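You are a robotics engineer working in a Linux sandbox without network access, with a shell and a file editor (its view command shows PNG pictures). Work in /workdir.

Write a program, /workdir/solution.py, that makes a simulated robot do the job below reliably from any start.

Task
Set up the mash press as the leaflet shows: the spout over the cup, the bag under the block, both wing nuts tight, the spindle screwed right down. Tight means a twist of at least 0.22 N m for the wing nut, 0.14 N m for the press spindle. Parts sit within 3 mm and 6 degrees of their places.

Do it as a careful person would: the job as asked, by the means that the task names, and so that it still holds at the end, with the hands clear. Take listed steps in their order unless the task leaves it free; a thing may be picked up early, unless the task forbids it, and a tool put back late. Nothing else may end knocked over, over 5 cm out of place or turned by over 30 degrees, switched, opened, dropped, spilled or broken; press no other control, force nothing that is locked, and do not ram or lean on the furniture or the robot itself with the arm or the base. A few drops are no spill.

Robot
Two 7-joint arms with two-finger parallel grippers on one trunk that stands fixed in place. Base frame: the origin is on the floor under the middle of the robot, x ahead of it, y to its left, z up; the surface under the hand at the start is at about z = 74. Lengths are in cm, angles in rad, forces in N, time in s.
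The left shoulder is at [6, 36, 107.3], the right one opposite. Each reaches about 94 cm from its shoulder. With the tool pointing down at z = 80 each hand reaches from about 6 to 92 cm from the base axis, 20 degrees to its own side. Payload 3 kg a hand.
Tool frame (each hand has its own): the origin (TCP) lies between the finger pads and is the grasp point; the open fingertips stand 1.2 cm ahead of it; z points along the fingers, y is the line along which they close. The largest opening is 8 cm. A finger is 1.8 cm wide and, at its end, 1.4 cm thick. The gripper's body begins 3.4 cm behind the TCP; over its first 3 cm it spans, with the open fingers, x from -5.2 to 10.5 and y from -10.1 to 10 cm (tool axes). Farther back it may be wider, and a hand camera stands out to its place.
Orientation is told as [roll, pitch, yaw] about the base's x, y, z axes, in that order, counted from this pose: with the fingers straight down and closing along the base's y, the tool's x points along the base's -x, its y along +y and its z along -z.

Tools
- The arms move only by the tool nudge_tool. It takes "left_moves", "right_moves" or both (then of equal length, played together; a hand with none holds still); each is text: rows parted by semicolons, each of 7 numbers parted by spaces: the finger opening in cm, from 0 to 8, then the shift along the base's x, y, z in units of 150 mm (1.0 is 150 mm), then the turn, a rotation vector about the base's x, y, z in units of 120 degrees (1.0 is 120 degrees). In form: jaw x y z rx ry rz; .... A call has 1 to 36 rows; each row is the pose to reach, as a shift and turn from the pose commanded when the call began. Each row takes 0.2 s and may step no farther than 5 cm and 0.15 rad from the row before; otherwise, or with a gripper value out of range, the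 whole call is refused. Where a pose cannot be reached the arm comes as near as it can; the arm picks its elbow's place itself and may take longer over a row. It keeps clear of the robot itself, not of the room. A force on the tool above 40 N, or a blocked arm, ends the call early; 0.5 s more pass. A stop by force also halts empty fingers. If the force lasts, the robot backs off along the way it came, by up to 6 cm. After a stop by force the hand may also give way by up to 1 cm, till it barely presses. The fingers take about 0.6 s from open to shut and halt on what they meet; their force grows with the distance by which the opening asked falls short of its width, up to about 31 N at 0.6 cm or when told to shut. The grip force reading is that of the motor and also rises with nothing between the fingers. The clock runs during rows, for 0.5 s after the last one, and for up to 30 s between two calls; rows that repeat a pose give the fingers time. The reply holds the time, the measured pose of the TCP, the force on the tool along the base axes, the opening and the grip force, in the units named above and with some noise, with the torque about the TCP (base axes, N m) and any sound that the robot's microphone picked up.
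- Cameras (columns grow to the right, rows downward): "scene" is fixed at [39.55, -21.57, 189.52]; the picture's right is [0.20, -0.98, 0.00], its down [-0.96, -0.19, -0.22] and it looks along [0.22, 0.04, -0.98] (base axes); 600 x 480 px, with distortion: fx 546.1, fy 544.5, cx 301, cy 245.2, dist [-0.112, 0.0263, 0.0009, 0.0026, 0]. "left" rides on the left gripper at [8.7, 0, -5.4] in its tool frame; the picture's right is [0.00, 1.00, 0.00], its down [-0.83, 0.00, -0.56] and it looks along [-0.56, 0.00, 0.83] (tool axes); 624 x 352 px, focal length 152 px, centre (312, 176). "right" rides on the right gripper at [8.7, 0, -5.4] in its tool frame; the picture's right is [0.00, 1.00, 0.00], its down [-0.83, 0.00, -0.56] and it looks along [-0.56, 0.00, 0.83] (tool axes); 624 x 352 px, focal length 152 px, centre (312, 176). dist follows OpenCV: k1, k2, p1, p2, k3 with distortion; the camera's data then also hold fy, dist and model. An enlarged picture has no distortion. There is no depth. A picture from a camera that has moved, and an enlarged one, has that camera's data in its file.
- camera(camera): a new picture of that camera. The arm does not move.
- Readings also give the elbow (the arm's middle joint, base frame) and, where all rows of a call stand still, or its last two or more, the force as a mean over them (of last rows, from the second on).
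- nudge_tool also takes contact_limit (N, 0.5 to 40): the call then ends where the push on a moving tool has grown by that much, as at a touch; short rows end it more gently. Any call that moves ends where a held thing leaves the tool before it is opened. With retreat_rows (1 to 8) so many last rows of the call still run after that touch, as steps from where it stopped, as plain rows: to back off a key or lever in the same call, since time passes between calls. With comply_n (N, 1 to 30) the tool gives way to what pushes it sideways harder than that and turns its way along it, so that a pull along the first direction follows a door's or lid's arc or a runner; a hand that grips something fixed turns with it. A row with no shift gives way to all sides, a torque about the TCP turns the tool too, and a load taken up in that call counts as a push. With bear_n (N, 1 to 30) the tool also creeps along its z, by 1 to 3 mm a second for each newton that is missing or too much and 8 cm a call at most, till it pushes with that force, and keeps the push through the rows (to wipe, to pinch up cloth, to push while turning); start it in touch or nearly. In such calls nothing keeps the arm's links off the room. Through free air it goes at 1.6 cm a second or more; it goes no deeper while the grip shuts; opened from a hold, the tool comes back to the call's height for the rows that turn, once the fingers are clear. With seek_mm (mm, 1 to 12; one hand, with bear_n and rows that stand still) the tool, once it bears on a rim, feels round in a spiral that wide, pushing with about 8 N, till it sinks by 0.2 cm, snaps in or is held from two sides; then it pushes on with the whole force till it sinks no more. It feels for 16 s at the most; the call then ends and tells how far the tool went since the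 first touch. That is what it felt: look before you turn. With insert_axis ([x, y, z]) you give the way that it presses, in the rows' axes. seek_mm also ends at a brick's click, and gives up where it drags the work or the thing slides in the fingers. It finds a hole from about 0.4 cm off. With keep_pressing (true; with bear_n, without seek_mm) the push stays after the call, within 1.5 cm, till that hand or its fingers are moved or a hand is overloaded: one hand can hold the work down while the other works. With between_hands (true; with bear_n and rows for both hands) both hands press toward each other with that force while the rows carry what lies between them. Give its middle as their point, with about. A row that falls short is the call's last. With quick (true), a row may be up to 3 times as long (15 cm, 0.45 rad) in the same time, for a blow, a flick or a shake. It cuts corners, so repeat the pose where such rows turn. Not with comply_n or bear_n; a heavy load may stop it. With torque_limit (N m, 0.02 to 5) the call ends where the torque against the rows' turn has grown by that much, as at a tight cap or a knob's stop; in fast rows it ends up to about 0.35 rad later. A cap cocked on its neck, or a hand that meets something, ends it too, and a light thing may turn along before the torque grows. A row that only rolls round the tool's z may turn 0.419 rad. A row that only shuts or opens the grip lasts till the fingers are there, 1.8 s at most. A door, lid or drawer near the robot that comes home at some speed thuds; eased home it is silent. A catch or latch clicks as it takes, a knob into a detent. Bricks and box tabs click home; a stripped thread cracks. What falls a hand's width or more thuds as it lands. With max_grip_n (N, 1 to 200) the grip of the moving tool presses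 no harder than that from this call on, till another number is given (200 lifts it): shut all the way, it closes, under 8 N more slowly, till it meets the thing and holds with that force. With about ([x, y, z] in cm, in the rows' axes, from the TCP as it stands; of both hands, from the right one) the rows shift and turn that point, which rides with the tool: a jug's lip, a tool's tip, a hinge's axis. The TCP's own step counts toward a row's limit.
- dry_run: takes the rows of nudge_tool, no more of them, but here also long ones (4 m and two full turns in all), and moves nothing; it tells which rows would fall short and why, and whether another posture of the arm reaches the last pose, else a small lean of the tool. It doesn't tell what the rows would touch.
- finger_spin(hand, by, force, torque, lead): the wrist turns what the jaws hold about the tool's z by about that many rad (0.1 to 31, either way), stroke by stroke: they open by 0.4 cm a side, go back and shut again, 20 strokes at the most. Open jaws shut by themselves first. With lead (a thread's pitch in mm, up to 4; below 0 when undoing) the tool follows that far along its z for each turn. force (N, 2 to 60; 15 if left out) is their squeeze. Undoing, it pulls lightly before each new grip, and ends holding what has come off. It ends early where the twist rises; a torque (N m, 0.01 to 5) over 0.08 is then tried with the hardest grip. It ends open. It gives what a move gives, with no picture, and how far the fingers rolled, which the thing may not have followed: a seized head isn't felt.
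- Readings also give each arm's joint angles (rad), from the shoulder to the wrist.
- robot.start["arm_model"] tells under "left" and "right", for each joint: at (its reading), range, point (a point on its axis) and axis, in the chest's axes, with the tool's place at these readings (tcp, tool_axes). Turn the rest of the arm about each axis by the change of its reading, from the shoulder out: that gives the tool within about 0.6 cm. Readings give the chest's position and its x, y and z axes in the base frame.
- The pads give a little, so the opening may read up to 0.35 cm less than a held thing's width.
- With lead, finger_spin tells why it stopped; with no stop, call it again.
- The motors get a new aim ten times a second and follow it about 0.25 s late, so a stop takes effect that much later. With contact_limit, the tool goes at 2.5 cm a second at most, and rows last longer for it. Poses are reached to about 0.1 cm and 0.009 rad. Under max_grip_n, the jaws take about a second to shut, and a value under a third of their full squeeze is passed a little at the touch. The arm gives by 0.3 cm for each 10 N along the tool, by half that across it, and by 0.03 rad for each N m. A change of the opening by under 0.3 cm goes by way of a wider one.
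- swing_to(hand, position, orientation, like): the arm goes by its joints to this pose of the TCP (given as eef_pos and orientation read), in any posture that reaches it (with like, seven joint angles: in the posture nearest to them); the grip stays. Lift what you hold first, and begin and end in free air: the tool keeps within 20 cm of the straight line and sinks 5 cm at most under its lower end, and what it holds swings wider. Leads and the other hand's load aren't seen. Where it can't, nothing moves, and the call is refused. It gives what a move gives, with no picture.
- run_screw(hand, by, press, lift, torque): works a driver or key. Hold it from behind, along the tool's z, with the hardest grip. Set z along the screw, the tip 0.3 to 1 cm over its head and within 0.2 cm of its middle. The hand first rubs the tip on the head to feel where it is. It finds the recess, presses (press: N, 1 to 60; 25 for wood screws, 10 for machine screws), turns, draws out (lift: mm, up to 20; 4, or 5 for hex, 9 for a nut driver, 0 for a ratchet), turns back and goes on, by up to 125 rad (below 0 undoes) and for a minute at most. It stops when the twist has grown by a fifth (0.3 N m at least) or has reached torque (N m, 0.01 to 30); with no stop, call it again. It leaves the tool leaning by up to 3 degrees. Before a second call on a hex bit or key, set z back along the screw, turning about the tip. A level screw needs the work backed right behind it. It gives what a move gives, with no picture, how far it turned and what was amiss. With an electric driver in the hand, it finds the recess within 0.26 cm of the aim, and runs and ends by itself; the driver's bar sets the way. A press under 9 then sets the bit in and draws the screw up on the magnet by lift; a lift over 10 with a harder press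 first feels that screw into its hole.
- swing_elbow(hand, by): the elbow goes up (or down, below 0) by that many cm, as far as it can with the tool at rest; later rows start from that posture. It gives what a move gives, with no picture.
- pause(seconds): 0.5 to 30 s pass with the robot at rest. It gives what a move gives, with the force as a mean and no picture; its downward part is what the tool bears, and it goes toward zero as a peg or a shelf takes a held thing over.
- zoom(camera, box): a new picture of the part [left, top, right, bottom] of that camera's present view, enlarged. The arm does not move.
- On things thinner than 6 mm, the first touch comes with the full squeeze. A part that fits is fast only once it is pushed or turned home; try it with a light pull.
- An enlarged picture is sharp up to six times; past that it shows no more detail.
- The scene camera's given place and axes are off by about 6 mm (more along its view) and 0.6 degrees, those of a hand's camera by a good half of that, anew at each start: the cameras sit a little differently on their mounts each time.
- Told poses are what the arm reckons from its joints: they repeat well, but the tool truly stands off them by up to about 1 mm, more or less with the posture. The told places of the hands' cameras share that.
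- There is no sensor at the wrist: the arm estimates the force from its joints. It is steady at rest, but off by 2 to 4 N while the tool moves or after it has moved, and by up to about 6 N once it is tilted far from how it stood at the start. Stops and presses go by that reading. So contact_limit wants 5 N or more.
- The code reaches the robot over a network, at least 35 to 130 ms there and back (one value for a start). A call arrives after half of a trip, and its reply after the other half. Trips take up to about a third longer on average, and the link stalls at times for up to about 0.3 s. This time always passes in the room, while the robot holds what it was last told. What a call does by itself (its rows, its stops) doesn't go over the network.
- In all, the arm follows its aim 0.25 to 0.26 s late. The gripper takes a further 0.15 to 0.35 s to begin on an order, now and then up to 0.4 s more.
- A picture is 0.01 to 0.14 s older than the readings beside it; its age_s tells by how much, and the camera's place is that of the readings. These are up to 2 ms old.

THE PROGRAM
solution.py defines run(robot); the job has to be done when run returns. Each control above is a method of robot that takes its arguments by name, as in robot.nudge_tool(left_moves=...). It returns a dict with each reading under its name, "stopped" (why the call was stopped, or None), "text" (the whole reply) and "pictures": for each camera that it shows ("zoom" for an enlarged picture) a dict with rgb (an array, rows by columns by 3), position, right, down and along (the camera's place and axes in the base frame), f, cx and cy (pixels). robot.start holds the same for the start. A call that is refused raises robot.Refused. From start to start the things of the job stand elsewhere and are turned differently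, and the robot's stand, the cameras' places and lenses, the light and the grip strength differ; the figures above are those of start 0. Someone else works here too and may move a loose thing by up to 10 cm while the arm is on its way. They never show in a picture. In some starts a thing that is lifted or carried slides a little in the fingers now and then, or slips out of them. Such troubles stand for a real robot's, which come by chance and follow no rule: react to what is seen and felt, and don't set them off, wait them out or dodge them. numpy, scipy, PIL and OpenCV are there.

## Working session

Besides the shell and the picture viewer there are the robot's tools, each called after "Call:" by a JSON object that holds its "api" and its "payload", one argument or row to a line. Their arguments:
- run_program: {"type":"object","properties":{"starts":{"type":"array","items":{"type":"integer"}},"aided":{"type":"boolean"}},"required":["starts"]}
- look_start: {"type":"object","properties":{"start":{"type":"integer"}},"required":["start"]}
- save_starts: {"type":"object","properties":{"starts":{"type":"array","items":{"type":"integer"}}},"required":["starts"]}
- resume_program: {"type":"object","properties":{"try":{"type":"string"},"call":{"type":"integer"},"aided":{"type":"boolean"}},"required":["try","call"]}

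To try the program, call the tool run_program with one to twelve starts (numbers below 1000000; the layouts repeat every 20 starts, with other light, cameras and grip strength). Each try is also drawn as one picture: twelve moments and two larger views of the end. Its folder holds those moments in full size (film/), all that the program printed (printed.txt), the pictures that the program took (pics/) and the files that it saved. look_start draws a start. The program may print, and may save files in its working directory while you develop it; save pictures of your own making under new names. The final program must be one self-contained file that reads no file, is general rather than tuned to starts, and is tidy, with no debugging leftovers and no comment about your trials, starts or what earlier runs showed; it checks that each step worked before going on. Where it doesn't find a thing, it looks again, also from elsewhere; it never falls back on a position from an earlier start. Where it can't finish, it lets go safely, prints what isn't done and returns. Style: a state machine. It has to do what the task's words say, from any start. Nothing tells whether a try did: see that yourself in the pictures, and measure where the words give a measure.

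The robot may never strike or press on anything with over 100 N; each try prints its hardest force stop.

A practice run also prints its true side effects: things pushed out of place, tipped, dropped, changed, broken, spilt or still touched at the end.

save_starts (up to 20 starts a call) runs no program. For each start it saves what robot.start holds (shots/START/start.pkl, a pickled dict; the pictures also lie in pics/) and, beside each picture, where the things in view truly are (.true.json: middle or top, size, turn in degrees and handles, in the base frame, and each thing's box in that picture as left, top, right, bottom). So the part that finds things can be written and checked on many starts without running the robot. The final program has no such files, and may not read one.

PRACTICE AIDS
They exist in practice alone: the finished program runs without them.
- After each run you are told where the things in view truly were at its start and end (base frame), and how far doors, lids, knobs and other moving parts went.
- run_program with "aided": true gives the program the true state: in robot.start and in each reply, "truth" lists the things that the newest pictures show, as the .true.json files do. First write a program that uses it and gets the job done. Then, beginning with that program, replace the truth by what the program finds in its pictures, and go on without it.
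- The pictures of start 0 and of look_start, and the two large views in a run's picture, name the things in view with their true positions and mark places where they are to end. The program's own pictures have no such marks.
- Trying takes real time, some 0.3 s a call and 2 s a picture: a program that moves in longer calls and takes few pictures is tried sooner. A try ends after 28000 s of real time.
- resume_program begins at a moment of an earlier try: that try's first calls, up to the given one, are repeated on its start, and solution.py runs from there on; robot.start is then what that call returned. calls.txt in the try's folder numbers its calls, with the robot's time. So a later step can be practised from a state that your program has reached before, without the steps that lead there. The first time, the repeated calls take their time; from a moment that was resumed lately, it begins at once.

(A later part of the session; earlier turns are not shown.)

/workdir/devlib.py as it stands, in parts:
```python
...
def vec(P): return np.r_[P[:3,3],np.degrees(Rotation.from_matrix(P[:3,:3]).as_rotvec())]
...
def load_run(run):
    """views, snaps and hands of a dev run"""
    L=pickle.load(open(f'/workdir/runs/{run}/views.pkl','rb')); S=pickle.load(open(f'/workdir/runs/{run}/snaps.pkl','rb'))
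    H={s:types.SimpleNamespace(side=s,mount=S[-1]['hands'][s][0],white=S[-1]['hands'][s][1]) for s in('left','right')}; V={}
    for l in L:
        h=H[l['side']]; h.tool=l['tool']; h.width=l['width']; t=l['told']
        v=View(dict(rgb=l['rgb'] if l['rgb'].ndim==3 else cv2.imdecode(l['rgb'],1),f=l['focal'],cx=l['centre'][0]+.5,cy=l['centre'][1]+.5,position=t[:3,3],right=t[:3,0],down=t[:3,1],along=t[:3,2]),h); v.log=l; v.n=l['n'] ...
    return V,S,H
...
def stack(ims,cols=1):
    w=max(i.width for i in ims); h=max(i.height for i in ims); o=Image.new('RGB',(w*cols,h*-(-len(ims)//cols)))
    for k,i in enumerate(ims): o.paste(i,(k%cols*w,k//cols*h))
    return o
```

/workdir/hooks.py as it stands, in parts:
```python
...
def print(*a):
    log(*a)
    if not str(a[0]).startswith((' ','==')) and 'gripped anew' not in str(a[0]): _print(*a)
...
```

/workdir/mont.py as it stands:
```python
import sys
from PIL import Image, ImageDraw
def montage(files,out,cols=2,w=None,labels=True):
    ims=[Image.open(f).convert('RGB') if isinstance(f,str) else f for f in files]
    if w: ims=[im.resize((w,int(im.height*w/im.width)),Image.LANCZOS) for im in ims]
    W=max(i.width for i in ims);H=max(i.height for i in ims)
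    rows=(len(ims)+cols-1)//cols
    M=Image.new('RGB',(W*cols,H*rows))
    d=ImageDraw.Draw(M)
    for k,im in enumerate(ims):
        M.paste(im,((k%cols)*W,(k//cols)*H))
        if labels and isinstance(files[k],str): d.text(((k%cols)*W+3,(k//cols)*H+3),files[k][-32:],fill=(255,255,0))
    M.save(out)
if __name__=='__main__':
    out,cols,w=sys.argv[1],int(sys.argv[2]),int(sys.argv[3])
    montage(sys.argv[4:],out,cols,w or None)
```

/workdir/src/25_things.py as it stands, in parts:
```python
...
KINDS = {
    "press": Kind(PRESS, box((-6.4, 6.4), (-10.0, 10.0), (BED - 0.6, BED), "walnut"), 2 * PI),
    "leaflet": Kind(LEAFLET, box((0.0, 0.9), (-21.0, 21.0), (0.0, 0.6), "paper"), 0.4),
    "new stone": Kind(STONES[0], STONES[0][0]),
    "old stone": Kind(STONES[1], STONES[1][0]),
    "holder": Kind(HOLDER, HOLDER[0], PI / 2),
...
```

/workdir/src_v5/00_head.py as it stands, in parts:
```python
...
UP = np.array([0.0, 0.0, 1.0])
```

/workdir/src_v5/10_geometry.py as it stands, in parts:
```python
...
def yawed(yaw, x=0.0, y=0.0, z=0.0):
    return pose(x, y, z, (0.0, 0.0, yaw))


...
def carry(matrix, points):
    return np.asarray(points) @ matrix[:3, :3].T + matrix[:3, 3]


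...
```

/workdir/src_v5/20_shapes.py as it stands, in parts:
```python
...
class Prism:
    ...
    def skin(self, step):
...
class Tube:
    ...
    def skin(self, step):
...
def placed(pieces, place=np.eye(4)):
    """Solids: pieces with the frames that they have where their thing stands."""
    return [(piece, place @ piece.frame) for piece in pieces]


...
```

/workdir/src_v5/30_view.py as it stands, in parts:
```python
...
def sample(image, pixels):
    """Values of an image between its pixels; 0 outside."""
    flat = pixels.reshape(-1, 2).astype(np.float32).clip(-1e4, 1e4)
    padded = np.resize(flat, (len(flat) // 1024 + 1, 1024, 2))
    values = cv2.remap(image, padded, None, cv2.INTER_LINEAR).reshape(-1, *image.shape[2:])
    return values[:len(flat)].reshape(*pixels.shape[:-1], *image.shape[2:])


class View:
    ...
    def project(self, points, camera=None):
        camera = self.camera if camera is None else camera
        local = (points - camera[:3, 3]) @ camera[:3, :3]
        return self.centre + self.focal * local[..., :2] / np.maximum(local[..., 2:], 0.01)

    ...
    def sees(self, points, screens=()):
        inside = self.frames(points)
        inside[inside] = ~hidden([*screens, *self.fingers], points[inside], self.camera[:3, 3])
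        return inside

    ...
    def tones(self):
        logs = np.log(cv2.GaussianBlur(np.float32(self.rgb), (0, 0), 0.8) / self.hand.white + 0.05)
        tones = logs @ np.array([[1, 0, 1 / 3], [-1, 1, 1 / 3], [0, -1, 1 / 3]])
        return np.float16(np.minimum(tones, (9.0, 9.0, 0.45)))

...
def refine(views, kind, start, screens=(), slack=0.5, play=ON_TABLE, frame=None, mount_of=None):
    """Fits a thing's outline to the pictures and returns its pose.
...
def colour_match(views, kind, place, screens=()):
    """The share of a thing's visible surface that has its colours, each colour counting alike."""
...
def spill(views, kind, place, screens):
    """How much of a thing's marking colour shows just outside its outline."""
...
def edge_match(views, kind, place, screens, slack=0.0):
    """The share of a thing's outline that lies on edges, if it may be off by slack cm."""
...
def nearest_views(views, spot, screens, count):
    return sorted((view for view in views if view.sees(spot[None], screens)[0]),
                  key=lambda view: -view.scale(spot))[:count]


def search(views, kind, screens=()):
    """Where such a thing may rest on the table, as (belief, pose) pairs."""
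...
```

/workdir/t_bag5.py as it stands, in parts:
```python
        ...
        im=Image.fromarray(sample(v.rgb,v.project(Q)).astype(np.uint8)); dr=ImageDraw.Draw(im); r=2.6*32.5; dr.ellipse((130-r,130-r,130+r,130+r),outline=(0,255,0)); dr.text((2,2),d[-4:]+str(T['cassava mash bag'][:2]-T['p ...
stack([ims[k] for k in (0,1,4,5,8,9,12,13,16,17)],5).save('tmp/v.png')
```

```bash
cd /workdir && cat > t_78.py <<'E'
from devlib import *
V,S,H=load_run('059_start78'); vs=[v for v in V.values() if v.hand.side=='right']
print(H['right'].white,H['left'].white,len(vs))
stack([Image.fromarray(v.rgb.astype(np.uint8)).resize((520,293)) for v in vs[:6]],3).save('tmp/v.png')
k=KINDS['press']; P=yawed(0,72.07,-14,74)
for i in (0,7,14):
    w=vs[i:i+7]
    print([(round(b,2),vec(p)[[0,1,5]]) for b,p in search(w,k,[])])
    near=nearest_views(w,P[:3,3]+4*UP,[],4); p=refine(near,k,P,[],.5); print(vec(p),'edge',edge_match(near,k,p,[]),'colour',colour_match(near,k,p,[]),'spill',spill(near,k,p,[]))
    pts=carry(p,k.skin[k.colours=='walnut']); t=np.concatenate([sample(np.float32(v.tones()),v.project(pts[v.sees(pts,placed(k.pieces,p))])) for v in near]); print(np.percentile(t,[10,50,90],axis=0))
E
python3 t_78.py
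```

```text
[120. 116. 110.] [108. 103.  95.] 21
[(np.float64(0.46), array([ 71.33, -14.16,  -0.55])), (np.float64(0.19), array([ 75.82, -59.85, -11.05]))]
[ 71.95 -14.33  74.     0.     0.     0.18] edge 0.39144419031891864 colour 0.7259316 spill 0.16191859775146272
[[ 0.04  0.03 -0.82]
 [ 0.27  0.2  -0.43]
 [ 0.32  0.28 -0.23]]
[(np.float64(0.42), array([ 71.64, -14.22,   3.31])), (np.float64(0.21), array([ 75.36, -59.75,  -2.71])), (np.float64(0.15), array([ 28.61, -60.35,  25.6 ]))]
[ 72.29 -13.76  74.     0.     0.     0.09] edge 0.38752140090262255 colour 0.72003263 spill 0.18440509743021694
[[ 0.04  0.01 -0.76]
 [ 0.28  0.21 -0.47]
 [ 0.32  0.28 -0.2 ]]
[(np.float64(0.47), array([ 71.27, -14.08,   2.73])), (np.float64(0.21), array([ 77.22, -60.94, 158.64])), (np.float64(0.15), array([ 32.69, -75.68,  -0.44]))]
[ 72.19 -14.    74.     0.     0.     0.56] edge 0.3951116827561672 colour 0.7328775 spill 0.18164186275464783
[[ 0.04  0.02 -0.87]
 [ 0.28  0.21 -0.42]
 [ 0.32  0.29 -0.21]]
```

View /workdir/tmp/v.png

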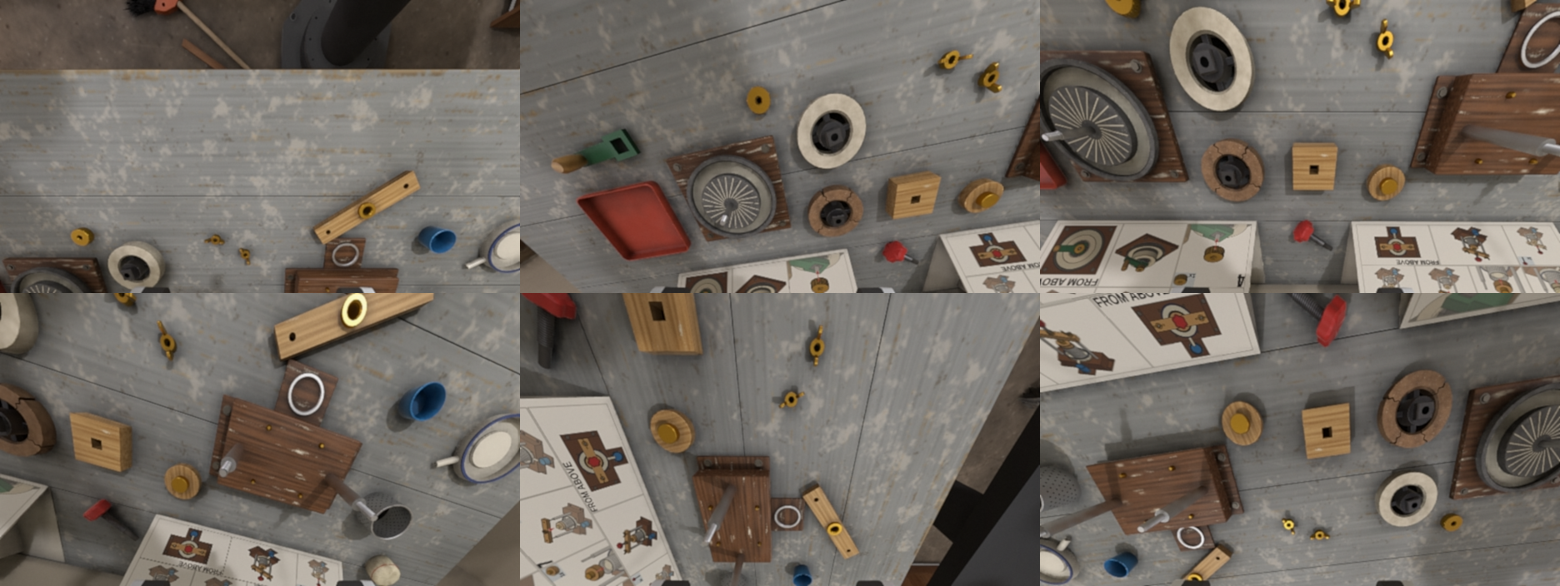

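```bash
cd /workdir; wc -l src/*.py; cat src/70_job.py
```

```text
   22 src/00_head.py
  101 src/10_geometry.py
  173 src/20_shapes.py
  212 src/25_things.py
  446 src/30_view.py
  182 src/40_arm.py
  106 src/50_scene.py
  265 src/60_plan.py
  410 src/70_job.py
 1917 total
# ------------------------------------------------------------------------------------- the job

class State(Enum):
    """Each state names the method of Job that works it."""
    SURVEY = "survey"           # overlook the whole table
    CHOOSE = "choose"           # take up the leaflet's next step
    SEARCH = "search"           # look round where the part was last
    EXAMINE = "examine"         # look closely at a part that has fallen over
    PLAN = "plan"
    APPROACH = "approach"
    GRIP = "grip"
    CARRY = "carry"
    SET_DOWN = "set_down"       # on the table, to be gripped anew
    SEAT = "seat"
    INSPECT = "inspect"
    PEER = "peer"               # into the barrel, at the bag
    CENTRE = "centre"
    SCREW = "screw"
    FINISH = "finish"
    END = None


# Stances from which the hands overlook the table: x, y, yaw, pitch.
TOURS = {
    "left": [(50, 14, 0.0, 0.25), (72, 8, -0.3, 0.0), (64, 14, -1.57, 0.1), (66, 10, -3.0, 0.2)],
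    "right": [(50, -32, 0.0, 0.25), (66, -66, -0.2, 0.0), (76, -46, 0.0, 0.0), (74, -18, 0.3, 0.1),
              (64, -28, 1.57, 0.0), (72, -38, 3.0, 0.15), (62, -22, -1.3, 0.0)],
}
# Where to aim beside a seat after one miss, after two, and so on.
ASIDE = [(0.0, 0.0)] + [(radius * np.cos(angle), radius * np.sin(angle))
                        for radius in (0.13, 0.28) for angle in np.arange(6) * PI / 3]
SAGS = (0.0, 0.5, 1.0)      # how far down in the fingers to look for a part that was carried
TRUST = 0.6                 # the weight given to a sideways slide or a turn that one picture shows
FOUR_SIDES = (np.arange(4) - 1) * PI / 2
MAX_SETBACKS = 20


class Job:
    """The state machine: each state is a method that returns the next state."""

    def __init__(self, robot):
        self.link = Link(robot)
        self.hands = self.right, self.left = Hand(self.link, "right"), Hand(self.link, "left")
        self.scene = Scene()
        self.part = self.step = None
        self.tours = self.centrings = 0

    def run(self):
        state = State.SURVEY
        while state is not State.END:
            state = getattr(self, state.value)()

    def setback(self, why, state):
        """Goes on in that state, unless this part has had its share of trouble."""
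        print(f"{self.part.name}: {why}")
        self.part.setbacks += 1
        return state if self.part.setbacks <= MAX_SETBACKS else State.FINISH

    def withdraw(self, hand, x, y):
        """Takes the empty hand to a place high over its own side."""
        goal = stance_at(x, -y * hand.sign, TABLE + 38)
        if not hand.is_at(goal, 2.0):
            here = hand.stance
            path = self.scene.known() and Planner(self.scene).path(hand, goal)
            hand.move(*path or [shifted(here, z=max(goal[2] - here[2], 0)), goal])

    def untwist(self, hand):
        """A shoulder that has wound up is brought back before it meets the end of its range."""
        if abs(hand.reading("joint angles")[0]) > 1.9:
            self.withdraw(hand, 56, 36)
            hand.unwind()

    def park(self, hand):
        self.untwist(hand)
        self.withdraw(hand, 34, 50)

    def travel(self, hand, goal, held=None):
        """Takes the hand to the goal over all that is on the table; tells whether it got there."""
        self.park(self.right if hand is self.left else self.left)
        if held is None:
            self.untwist(hand)
        hand.lift_elbow()
        path = Planner(self.scene, None if held is None else self.part).path(hand, goal, held)
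        if not path or hand.move(*path[:-1]):
            return False
        if not hand.is_at(goal):
            hand.lift_elbow()
            hand.move(goal)
        return hand.is_at(goal)

    def look_round(self, hand, place, height, points=None, turns=(-0.5, 1.1), back=0.0):
        """Pictures from several sides, with the hand that high up and that far back from the place."""
        yaws, views = hand.bearing(place) + hand.sign * np.array(turns), []
        if abs(yaws[0] - hand.stance[3]) > abs(yaws[-1] - hand.stance[3]):
            yaws = yaws[::-1]
        for yaw in yaws:
            reach = (place - yawed(yaw) @ pose(back))[:2, 3] - hand.shoulder[:2]
            x, y = hand.shoulder[:2] + unit(reach) * np.clip(np.linalg.norm(reach), 30, 74)
            if self.travel(hand, stance_at(x, y, TABLE + height, yaw)):
                views.append(hand.look(points))
        return views

    def tour(self, hand):
        """Pictures of the hand's side of the table; each tour takes them from other places."""
        x0, y0, z0, yaw0 = ((0, 0, 32, 0.0), (-4, 5, 33, 0.3), (-3, -5, 35, -0.3))[self.tours % 3]
        views = []
        for x, y, yaw, pitch in TOURS[hand.side]:
            hand.move(stance_at(x + x0, y + y0, TABLE + z0, yaw + yaw0, pitch), step=4.8)
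            views.append(hand.look())
        if hand.white is None:
            hand.white = table_grey(views)
        return views

    def gauge_press(self, views):
        """Measures the press from all round, and by it how the cameras sit on the hands."""
        press = self.scene.press
        for slack in (0.8, 0.5):
            press.place = refine(views[self.right], press.kind, press.place, (), slack, mount_of=self.right)
        close = self.look_round(self.right, press.place, STUD_TIP + 7, carry(press.place, press.kind.skin),
                                FOUR_SIDES)
        press.place = refine(views[self.right] + close, press.kind, press.place, (), 0.2, mount_of=self.right)
        for slack in (0.8, 0.5):
            refine(views[self.left], press.kind, press.place, (), slack, FIXED, mount_of=self.left)

    def survey(self):
        """Finds all that is not yet seated."""
        views = {}
        for hand, other in ((self.left, self.right), (self.right, self.left)):
            self.park(other)
            if self.scene.known():
                self.park(hand)
            views[hand] = self.tour(hand)
        self.tours += 1
        if self.scene.press.place is None:
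            if not self.scene.find(self.scene.press, views[self.right]):
                return State.SURVEY if self.tours < 3 else State.FINISH
            self.gauge_press(views)
        for part in self.scene.parts:
            if not part.done:
                part.place = None
        self.scene.find_all(views[self.right] + views[self.left])
        return State.CHOOSE

    def choose(self):
        self.part = next((part for part in self.scene.parts if not part.done), None)
        if self.part is None:
            return State.FINISH
        if self.part.place is None:
            print(f"{self.part.name}: not found on the table")
            return State.INSPECT
        return State.PLAN if self.part.kind.rests(self.part.place) else State.EXAMINE

    def locate(self, close):
        """Looks for the part from four sides of where it was last known to be."""
        part = self.part
        middle = carry(part.place, part.kind.skin).mean(axis=0)
        frame = middle + (part.kind.size / 2 + 2) * np.vstack([np.eye(3), -np.eye(3)]) if close else None
        on_press = np.linalg.norm(middle[:2] - self.scene.press.place[:2, 3]) < 10
        height, back = (31, 5) if on_press and not close else (24 if close else 27, 10)
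        views = self.look_round(self.left if middle[1] > 8 else self.right, pose(*middle), height, frame,
                                FOUR_SIDES, back)
        return len(views) > 1 and self.scene.find(part, views, LIKELY if close else SURE, CLEAR)

    def search(self):
        if not self.locate(close=False):
            return State.SURVEY
        return State.PLAN if self.part.kind.rests(self.part.place) else State.EXAMINE

    def examine(self):
        """Takes close pictures of a part that has fallen, to tell exactly how it lies."""
        return State.PLAN if self.locate(close=True) else self.setback("cannot make it out", State.SURVEY)

    def plan(self):
        self.step = Planner(self.scene, self.part).plan(self.hands)
        return State.APPROACH if self.step else self.setback("no way to grip it", State.SURVEY)

    def approach(self):
        """Takes the open hand over the part, and looks whether and where exactly it lies."""
        part, step, hand = self.part, self.step, self.step.hand
        hand.jaw = step.hold.opening
        if not self.travel(hand, shifted(step.grasp, z=HOVER)):
            part.failures.append(tool_pose(step.grasp))
            return self.setback("could not get over it", State.SEARCH)
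        views, others = [hand.look(carry(part.place, part.kind.halo_and_skin))], self.scene.solids(part)
        place = refine(views, part.kind, part.place, others, 0.8)
        if belief(views, part.kind, place, others) < LIKELY:
            return self.setback("it is not where it was", State.SEARCH)
        step.grasp = stance_of(place @ inverse(part.place) @ tool_pose(step.grasp), step.grasp[3])
        part.place = place
        if np.isinf(Planner(self.scene, part).grasp_cost(step, place)):
            part.failures.append(tool_pose(step.grasp))
            return self.setback("no room for the fingers", State.PLAN)
        return State.GRIP

    def in_fingers(self, expected, sags=(0.0,), around=np.zeros((0, 3))):
        """The held part's pose in the tool frame by its outline, and the picture that shows it."""
        part, hand, others = self.part, self.step.hand, self.scene.solids(self.part)
        part.place = hand.tool @ expected
        view = hand.look(np.vstack([carry(part.place, part.kind.halo_and_skin), around]))
        fits = {sag: refine([view], part.kind, pose(z=-sag) @ part.place, others, 0.3, IN_FINGERS, hand.tool)
                for sag in sags}
        sag = max(sags, key=lambda sag: edge_match([view], part.kind, fits[sag], others) - 0.1 * sag)
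        return inverse(hand.tool) @ fits[sag], view

    def grip(self):
        """Takes hold of the part and notes how it looks in the fingers."""
        part, step, hand = self.part, self.step, self.step.hand
        if hand.take(step.grasp, step.hold):
            step.seen, _ = self.in_fingers(step.held)
            return State.CARRY
        part.failures.append(tool_pose(step.grasp))
        hand.move(shifted(hand.aim, z=HOVER))
        return self.setback("could not grip it", State.SEARCH)

    def carry(self):
        part, step, hand = self.part, self.step, self.step.hand
        height = part.mouth - part.drop + 2.5 if step.seats else 2.0
        arrived = self.travel(hand, shifted(step.release, z=height), step.held)
        if not hand.holds(step.hold):
            return self.lost()
        if not arrived:
            return self.put_back("could not carry it over")
        return State.SEAT if step.seats else State.SET_DOWN

    def lost(self):
        """A part that slips out over its seat may have fallen into it."""
        part, hand = self.part, self.step.hand
        part.place = pose(*(hand.tool @ self.step.held)[:2, 3], TABLE)
        hand.set_jaw(self.step.hold.opening)
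        over_seat = np.linalg.norm((part.place - self.scene.seat_of(part))[:2, 3]) < 3
        return self.setback("it slipped from the fingers", State.INSPECT if over_seat else State.SEARCH)

    def put_back(self, why):
        """Sends the held part back to where it was taken; failing that, it goes down right here."""
        step = self.step
        print(f"{self.part.name}: {why}")
        self.part.failures.append(tool_pose(step.grasp))
        if step.release is step.grasp:
            step.release = np.r_[step.hand.stance[:2], step.grasp[2], step.hand.stance[3:]]
            return State.SET_DOWN
        step.release, step.seats = step.grasp, False
        return State.CARRY

    def let_go(self, back=0.0):
        """Opens the fingers and draws them up, and that far back along themselves."""
        hand = self.step.hand
        hand.set_jaw(self.step.hold.opening)
        self.part.place = hand.tool @ self.step.held
        hand.move(shifted(hand.aim, *1.5 * UP - back * hand.tool[:3, 2]), step=0.75)

    def set_down(self):
        hand = self.step.hand
        hand.lift_elbow()
        hand.move(shifted(self.step.release, z=-0.2), step=0.3, contact_limit=TOUCH)
        self.let_go(back=2.0)
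        self.part.failures.append(tool_pose(self.step.grasp))       # so as not to go round in circles
        return self.setback("set down to be gripped anew", State.SEARCH)

    def sight(self):
        """The held part's pose in the tool frame, as it may have slid; measures a loose guide anew."""
        part, step, guide = self.part, self.step, self.part.guide
        if guide is self.scene.press:
            seen, _ = self.in_fingers(step.seen, SAGS)
        else:
            seen, view = self.in_fingers(step.seen, SAGS, carry(guide.place, guide.kind.skin))
            guide.place = refine([view], guide.kind, guide.place, self.scene.solids(guide), 0.2, SLIDING)
        tool = step.hand.tool
        slide = tool @ seen @ inverse(tool @ step.seen)
        points = carry(tool @ step.held, part.kind.skin)
        shifts = carry(slide, points) - points
        if np.linalg.norm(shifts, axis=1).max() < 0.55 and shifts[:, 2].mean() > -0.2:
            return step.held
        turn = turned_about(points.mean(axis=0), TRUST * Rotation.from_matrix(slide[:3, :3]).as_rotvec())
        return inverse(tool) @ pose(*shifts.mean(axis=0) * (TRUST, TRUST, 1)) @ turn @ tool @ step.held

    def seat(self):
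        """Lowers the held part home by touch; after a miss it rises to aim a little aside."""
        part, step, hand = self.part, self.step, self.step.hand
        hand.lift_elbow()
        held, seat = self.sight(), self.scene.seat_of(part)
        turn = yaw_of(inverse(seat) @ hand.tool @ held)
        turn -= wrap(turn, part.kind.period) if part.keyed else 0.0
        goal = shifted(stance_of(seat @ yawed(turn) @ inverse(held), hand.stance[3]), *ASIDE[step.misses])
        hand.move(shifted(goal, z=part.mouth + 1.6))
        hand.move(shifted(goal, z=part.mouth + 0.7), step=0.25, contact_limit=TOUCH)
        hand.move(shifted(goal, z=part.drop - part.press_on), step=0.25, contact_limit=TOUCH)
        caught = goal[2] + part.caught
        if part.thread and hand.stance[2] > caught and hand.holds(step.hold) and hand.feel_in():
            caught += 0.3
        if hand.stance[2] < caught and hand.holds(step.hold):
            self.let_go()
            return State.INSPECT
        if hand.holds(step.hold):
            hand.move(np.r_[hand.aim[:2], goal[2] + part.mouth + 2.0, hand.aim[3:]], step=0.6)
        if not hand.holds(step.hold):
            return self.lost()
        step.misses += 1
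        tries = 3 if part.thread else len(ASIDE)
        return State.SEAT if step.misses < tries else self.put_back("it does not go in")

    def inspect(self):
        """Looks whether the part sits in its seat, and for a screw, how far down it is."""
        part, kind = self.part, self.part.kind
        seat, others = self.scene.seat_of(part), self.scene.solids(part)
        rises = spaced(0.0, part.mouth, 0.6)
        points = np.vstack([carry(seat @ pose(z=rise), kind.halo_and_skin) for rise in rises])
        views = self.look_round(self.right, seat, max(points[:, 2].max() - TABLE, STUD_TIP + 1) + 3, points)
        yaws = [0.0] if part.keyed else kind.yaws(seat)
        place = likeliest(views, kind, [seat @ yawed(yaw, z=rise) for yaw, rise in product(yaws, rises)],
                          others, 0.15)
        if part.name == "pan":
            place = by_accent(views, kind, place, others)
        if part.name != "bag":      # in the barrel it shows no sharp edges
            place = refine(views, kind, place, others, 0.4, IN_SEAT)
        if min(belief(views, kind, place, others), edge_match(views, kind, place, others)) < LIKELY:
            return self.setback("it is not in its seat", State.SURVEY if part.place is None else State.SEARCH)
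        error = inverse(seat) @ place
        part.place = place if kind.period else place @ yawed(-yaw_of(place))
        if part.thread and error[2, 3] < part.caught:
            if not part.tight:
                return State.SCREW
            if error[2, 3] > 0.35:
                part.tight = False
                return self.setback("it is not right down", State.SCREW)
        elif part.name == "bag" and error[2, 3] < 0.35:
            return State.PEER
        elif (np.hypot(*error[:2, 3]) > 0.3 or error[2, 3] > 0.35 or tilt_of(error) > 0.07
              or part.keyed and abs(yaw_of(error)) > 0.07):
            return self.setback("it sits askew", State.PLAN)
        part.done = True
        return State.CHOOSE

    def peer(self):
        """Looks straight down into the barrel, whether it and the bag are on the press's axis."""
        press, barrel, bag = self.scene.press, self.scene.barrel, self.part
        views = self.look_round(self.right, press.place, STUD_TIP + 4, carry(barrel.place, barrel.kind.skin),
                                (1.9, 3.0), -CAMERA_BACK)
        barrel.place = refine(views, barrel.kind, barrel.place, self.scene.solids(barrel), 0.3, SLIDING)
        bag.place = by_shading(views, self.scene.seat_of(bag))
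        axes = np.array([thing.place[:2, 3] for thing in (press, barrel, bag)])
        if np.linalg.norm(axes - np.roll(axes, 1, axis=0), axis=1).max() > 0.2 and self.centrings < 2:
            return self.setback("it lies off the middle", State.CENTRE)
        bag.done = True
        return State.CHOOSE

    def centre(self):
        """Shifts the barrel aside on the pan and back, so that its wall pushes the bag to the middle."""
        hand, barrel = self.right, self.scene.barrel
        axis, step = self.scene.press.place[:2, 3], Planner(self.scene, barrel).direct(hand, barrel.place)
        self.centrings += 1
        if step:
            hand.jaw = step.hold.opening
            if self.travel(hand, shifted(step.grasp, z=HOVER)) and hand.take(step.grasp, step.hold):
                middle = shifted(step.grasp, *axis - barrel.place[:2, 3])
                hand.move(shifted(middle, *0.3 * unit(axis - self.part.place[:2, 3])), contact_limit=TOUCH)
                hand.move(middle, contact_limit=TOUCH)
                hand.set_jaw(step.hold.opening)
            hand.move(shifted(hand.aim, z=HOVER))
        return State.PEER

    def screw(self):
        """Turns the part by half turns, gripping anew for each, till it is tight."""
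        part, hand, thread = self.part, self.right, self.part.thread
        lowest_grip = self.scene.seat_of(part) @ thread.hold.frame
        grip = part.place @ thread.hold.frame
        last, floor = hand.bearing(grip) - 0.7, lowest_grip[2, 3]
        stance = stance_at(*lowest_grip[:2, 3], np.clip(grip[2, 3], floor, floor + part.drop),
                           last + (yaw_of(grip) + PI / 2 - last) % PI)
        hand.jaw = thread.hold.opening
        if (not self.travel(hand, shifted(stance, z=4))
                or hand.move(shifted(stance, z=1), contact_limit=TOUCH)
                or hand.move(stance, step=0.25, contact_limit=TOUCH)):
            return self.setback("could not get the fingers round it", State.INSPECT)
        for _ in range(24):
            if stance[3] < last + 0.3:
                hand.set_jaw(thread.hold.opening)
                stance[3] += PI
                hand.roll_to(stance)
            hand.set_jaw(0.0, max_grip_n=thread.hold.force)
            if not hand.holds(thread.hold):
                break
            stance[2:4] = max(stance[2] - thread.pitch * (stance[3] - last) / (2 * PI), floor), last
            if hand.roll_to(stance, torque_limit=0.3):
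                stance[3] = hand.aim[3]
                part.tight = self.tighten(stance, thread.torque)
                if part.tight:
                    break
        hand.set_jaw(thread.hold.opening)
        hand.move(shifted(hand.aim, z=4))
        return State.INSPECT if part.tight else self.setback("it did not get tight", State.INSPECT)

    def tighten(self, stance, torque):
        """Turns the stance on in small steps till the twist is there; tells whether it came."""
        for _ in range(15):
            if self.right.twist() > torque:
                return True
            stance[3] -= 0.06
            self.right.roll_to(stance)
        return False

    def finish(self):
        for hand in self.hands:
            self.park(hand)
        left = [part.name for part in self.scene.parts if not part.done]
        print("Not done: " + ", ".join(left) if left else "The press is set up.")
        return State.END


def run(robot):
    Job(robot).run()
```

```bash
cd /workdir; cat src/00_head.py src/40_arm.py
```

```text
"""Sets up the mash press: cup, pan, barrel, bag, block, beam, two wing nuts, spindle.

The hand cameras find the parts by colour and outline. The right hand builds the press; a part
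that it cannot take directly is first set down nearer by either hand. Lengths are in cm, angles
in rad, forces in N, torques in N m. Poses are 4 x 4 matrices in the base frame.
"""
from dataclasses import dataclass, field, replace
from enum import Enum
from functools import lru_cache
from itertools import product

import cv2
import numpy as np
from scipy import ndimage
from scipy.spatial import ConvexHull, cKDTree
from scipy.spatial.transform import Rotation

TABLE = 74.0
PI = np.pi
UP = np.array([0.0, 0.0, 1.0])


# ---------------------------------------------------------------------------------------- arms

UPPER_ARM, FOREARM, FOREARM_KINK = 32.66, 39.28, 0.211
WRIST_BACK, WRIST_ASIDE, WRIST_MIDDLE = 20.7, 8.8, 0.785
ACROSS = 24.0           # how far a hand may go over to the side where the other one is parked
GIRTHS = np.array([4.6, 4.8, 4.8, 5.2, 5.6, 6.1, 5.6, 5.8, 6.5])
CAMERA_BACK = 8.7       # how far behind the TCP the camera rides
HOVER = 6.0             # how high over a grasp the hand stops to look
TOUCH = 7.0             # the push that counts as a touch


class Link:
    """The robot and its newest readings."""

    def __init__(self, robot):
        self.robot, self.reply = robot, robot.start

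    def call(self, control, **arguments):
        try:
            self.reply = getattr(self.robot, control)(**arguments)
        except self.robot.Refused as refusal:
            print(f"{control} was refused: {refusal}")
            self.reply = dict(self.reply, stopped="refused")
        return self.reply


class Hand:
    """One arm with its gripper and camera."""

    def __init__(self, link, side):
        self.link, self.side = link, side
        self.sign = 1 if side == "right" else -1
        start = link.robot.start
        self.shoulder = np.add(start["arm_model"][side]["point"][0], start["chest position"])
        self.jaw = min(8.0, self.width)
        self.aim = self.stance          # the stance last commanded, from which rows are counted
        self.mount = np.eye(4)
        self.white = None
        self.lens = View(start["pictures"][side], self)

    def reading(self, name):
        return np.array(self.link.reply[f"{self.side}_{name}"], float)

    @property
    def width(self):
        return float(self.reading("gripper_width"))

    @property
    def tool(self):
        turn = Rotation.from_euler("xyz", self.reading("orientation")).as_rotvec()
        return pose(*self.reading("eef_pos"), turn) @ FINGERS_DOWN

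    @property
    def stance(self):
        tool = self.tool
        return stance_of(tool, self.bearing(tool) - self.sign * self.reading("joint angles")[6])

    def bearing(self, tool):
        return np.arctan2(*(tool[:3, 3] - self.shoulder)[1::-1])

    def stance_for(self, tool):
        """The stance of a tool pose whose yaw lies well within the wrist's range."""
        return stance_of(tool, self.bearing(tool) + WRIST_MIDDLE * self.sign)

    def posture(self, stance):
        """With the elbow up: the joints' ease (below 0: out of range), and the middles of GIRTHS."""
        tool = tool_pose(stance)
        fingers = tool[:3, 2]
        back = tool[:3, 3] - WRIST_BACK * fingers
        hinge = unit(cross(UP, back - self.shoulder))
        for _ in range(4):
            outward = unit(cross(fingers, hinge))
            wrist = back - WRIST_ASIDE * outward
            reach = np.linalg.norm(wrist - self.shoulder)
            ahead = (wrist - self.shoulder) / reach
            left = unit(cross(UP, ahead))
            cosine = (FOREARM ** 2 + reach ** 2 - UPPER_ARM ** 2) / (2 * FOREARM * reach)
            dip = np.arccos(min(cosine, 1.0)) + FOREARM_KINK
            forearm = np.cos(dip) * ahead - np.sin(dip) * cross(ahead, left)
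            normal = cross(forearm, fingers)
            hinge = unit(0.3 * hinge + 0.7 * unit(normal * np.sign(normal @ left) + 0.02 * left))
        twist = np.arccos(min(hinge @ left, 1.0))
        bend = np.arctan2(normal @ hinge, forearm @ fingers)
        roll = stance[3] - self.bearing(tool)
        roll += wrap(np.arctan2(-tool[:3, 0] @ hinge, -tool[:3, 0] @ outward) - roll)
        ease = min((UPPER_ARM + FOREARM - reach) / 6, (reach - 23) / 8, bend + 0.4, 1.1 - twist,
                   2.75 - abs(roll - WRIST_MIDDLE * self.sign), (ACROSS - self.sign * stance[1]) / 6)
        links = [wrist - length * forearm + aside * hinge
                 for length, aside in ((0, 0), (0, 4), (0, 8), (8, 7), (16, 4), (24, 0))]
        return ease, np.array([back + 6 * fingers, back, (back + wrist) / 2, *links])

    def play(self, stances, **options):
        """Sends the stances as rows, in as many calls as it takes; tells why it stopped early."""
        for first in range(0, len(stances), 36):
            start, rows = tool_pose(self.aim), []
            for stance in stances[first:first + 36]:
                goal = tool_pose(stance)
                turn = Rotation.from_matrix(goal[:3, :3] @ start[:3, :3].T).as_rotvec()
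                row = [self.jaw, *(goal - start)[:3, 3] / 15.0, *turn / np.radians(120)]
                rows.append(" ".join(f"{value:.5f}" for value in row))
            reply = self.link.call("nudge_tool", **{f"{self.side}_moves": ";".join(rows)}, **options)
            self.aim = self.stance if reply["stopped"] else stance.copy()
            if reply["stopped"]:
                return reply["stopped"]
        return None

    def move(self, *stances, step=4.0, **options):
        """Goes through the stances in straight lines, then corrects its aim by where it got to."""
        stopped = self.play(between([self.aim, *stances], step, 0.13) + [stances[-1]], **options)
        self.aim += (self.stance - self.aim) * (0.3 if self.is_at(self.aim, 0.5) else 1.0)
        return stopped

    def feel_in(self):
        """Bears down and feels round in a spiral; tells whether the held thing sank into place."""
        stopped = self.play([self.aim] * 3, bear_n=8, seek_mm=7, insert_axis=[0, 0, -1])
        self.aim = self.stance
        return "sank" in (stopped or "")

    def lift_elbow(self):
        """Brings the elbow back over the line from shoulder to wrist, as posture() takes it to be."""
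        tool = self.tool
        sideways = unit(cross(UP, carry(tool, -WRIST_BACK * UP) - self.shoulder))
        if abs((self.reading("elbow") - self.shoulder) @ sideways) > 2.5:
            self.link.call("swing_elbow", hand=self.side, by=20)

    def unwind(self):
        """Turns the shoulder back to the middle of its range; the upper arm is to stand upright."""
        self.link.call("swing_to", hand=self.side, position=self.reading("eef_pos").tolist(),
                       orientation=self.reading("orientation").tolist(), like=[0, 0, 0, 2.1, 0, 1.2, 0])
        self.aim = self.stance

    def is_at(self, stance, within=0.3):
        error = self.stance - stance
        return np.linalg.norm(error[:3]) < within and np.abs(error[3:]).max() < 0.04

    def set_jaw(self, jaw, **options):
        self.jaw = jaw
        self.play([self.aim], **options)

    def holds(self, hold):
        if self.link.reply.get("stopped"):      # the fingers may still be closing on nothing
            self.link.call("pause", seconds=1.0)
        return abs(self.width - hold.width) < min(0.55, 0.6 * hold.width)

    def take(self, grasp, hold):
        """Lowers the open fingers round a thing and shuts them; tells whether they hold it."""
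        self.lift_elbow()
        if not self.move(shifted(grasp, z=HOVER - 0.5), shifted(grasp, z=2.5), contact_limit=TOUCH):
            self.move(grasp, step=0.3, contact_limit=TOUCH)
        if self.is_at(grasp):
            self.set_jaw(0.0, max_grip_n=hold.force)
            if self.holds(hold):
                return True
            self.set_jaw(hold.opening)
        return False

    def roll_to(self, stance, **options):
        """Turns the upright tool about its own axis, which may go in longer steps."""
        return self.play(between([self.aim, stance], 1.0, 0.35), **options)

    def twist(self):
        """The torque with which a gripped screw resists tightening, as a mean of readings at rest."""
        readings = [self.reading("ft_torque")[2]]
        while len(readings) < 4 and np.mean(readings) > 0.3:
            self.link.call("pause", seconds=0.5)
            readings.append(self.reading("ft_torque")[2])
        return np.mean(readings)

    def look(self, points=None):
        """A picture, enlarged so that it just holds the points; without points, a wide one."""
        size = np.array(self.lens.rgb.shape[1::-1])
        middle, share = size * (0.5, 0.3125), 0.625
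        if points is not None:
            pixels = self.lens.project(carry(self.lens.tool @ inverse(self.tool), points)).clip(0, size)
            low, high = pixels.min(axis=0), pixels.max(axis=0)
            share = np.clip(((high - low + 24) / size).max(), 0.25, 1.0)
            middle = ((low + high) / 2).clip(size * share / 2, size * (1 - share / 2))
        corners = np.rint([middle - size * share / 2, middle + size * share / 2])
        reply = self.link.robot.zoom(camera=self.side, box=[int(value) for value in corners.ravel()])
        return View(reply["pictures"]["zoom"], self)
```

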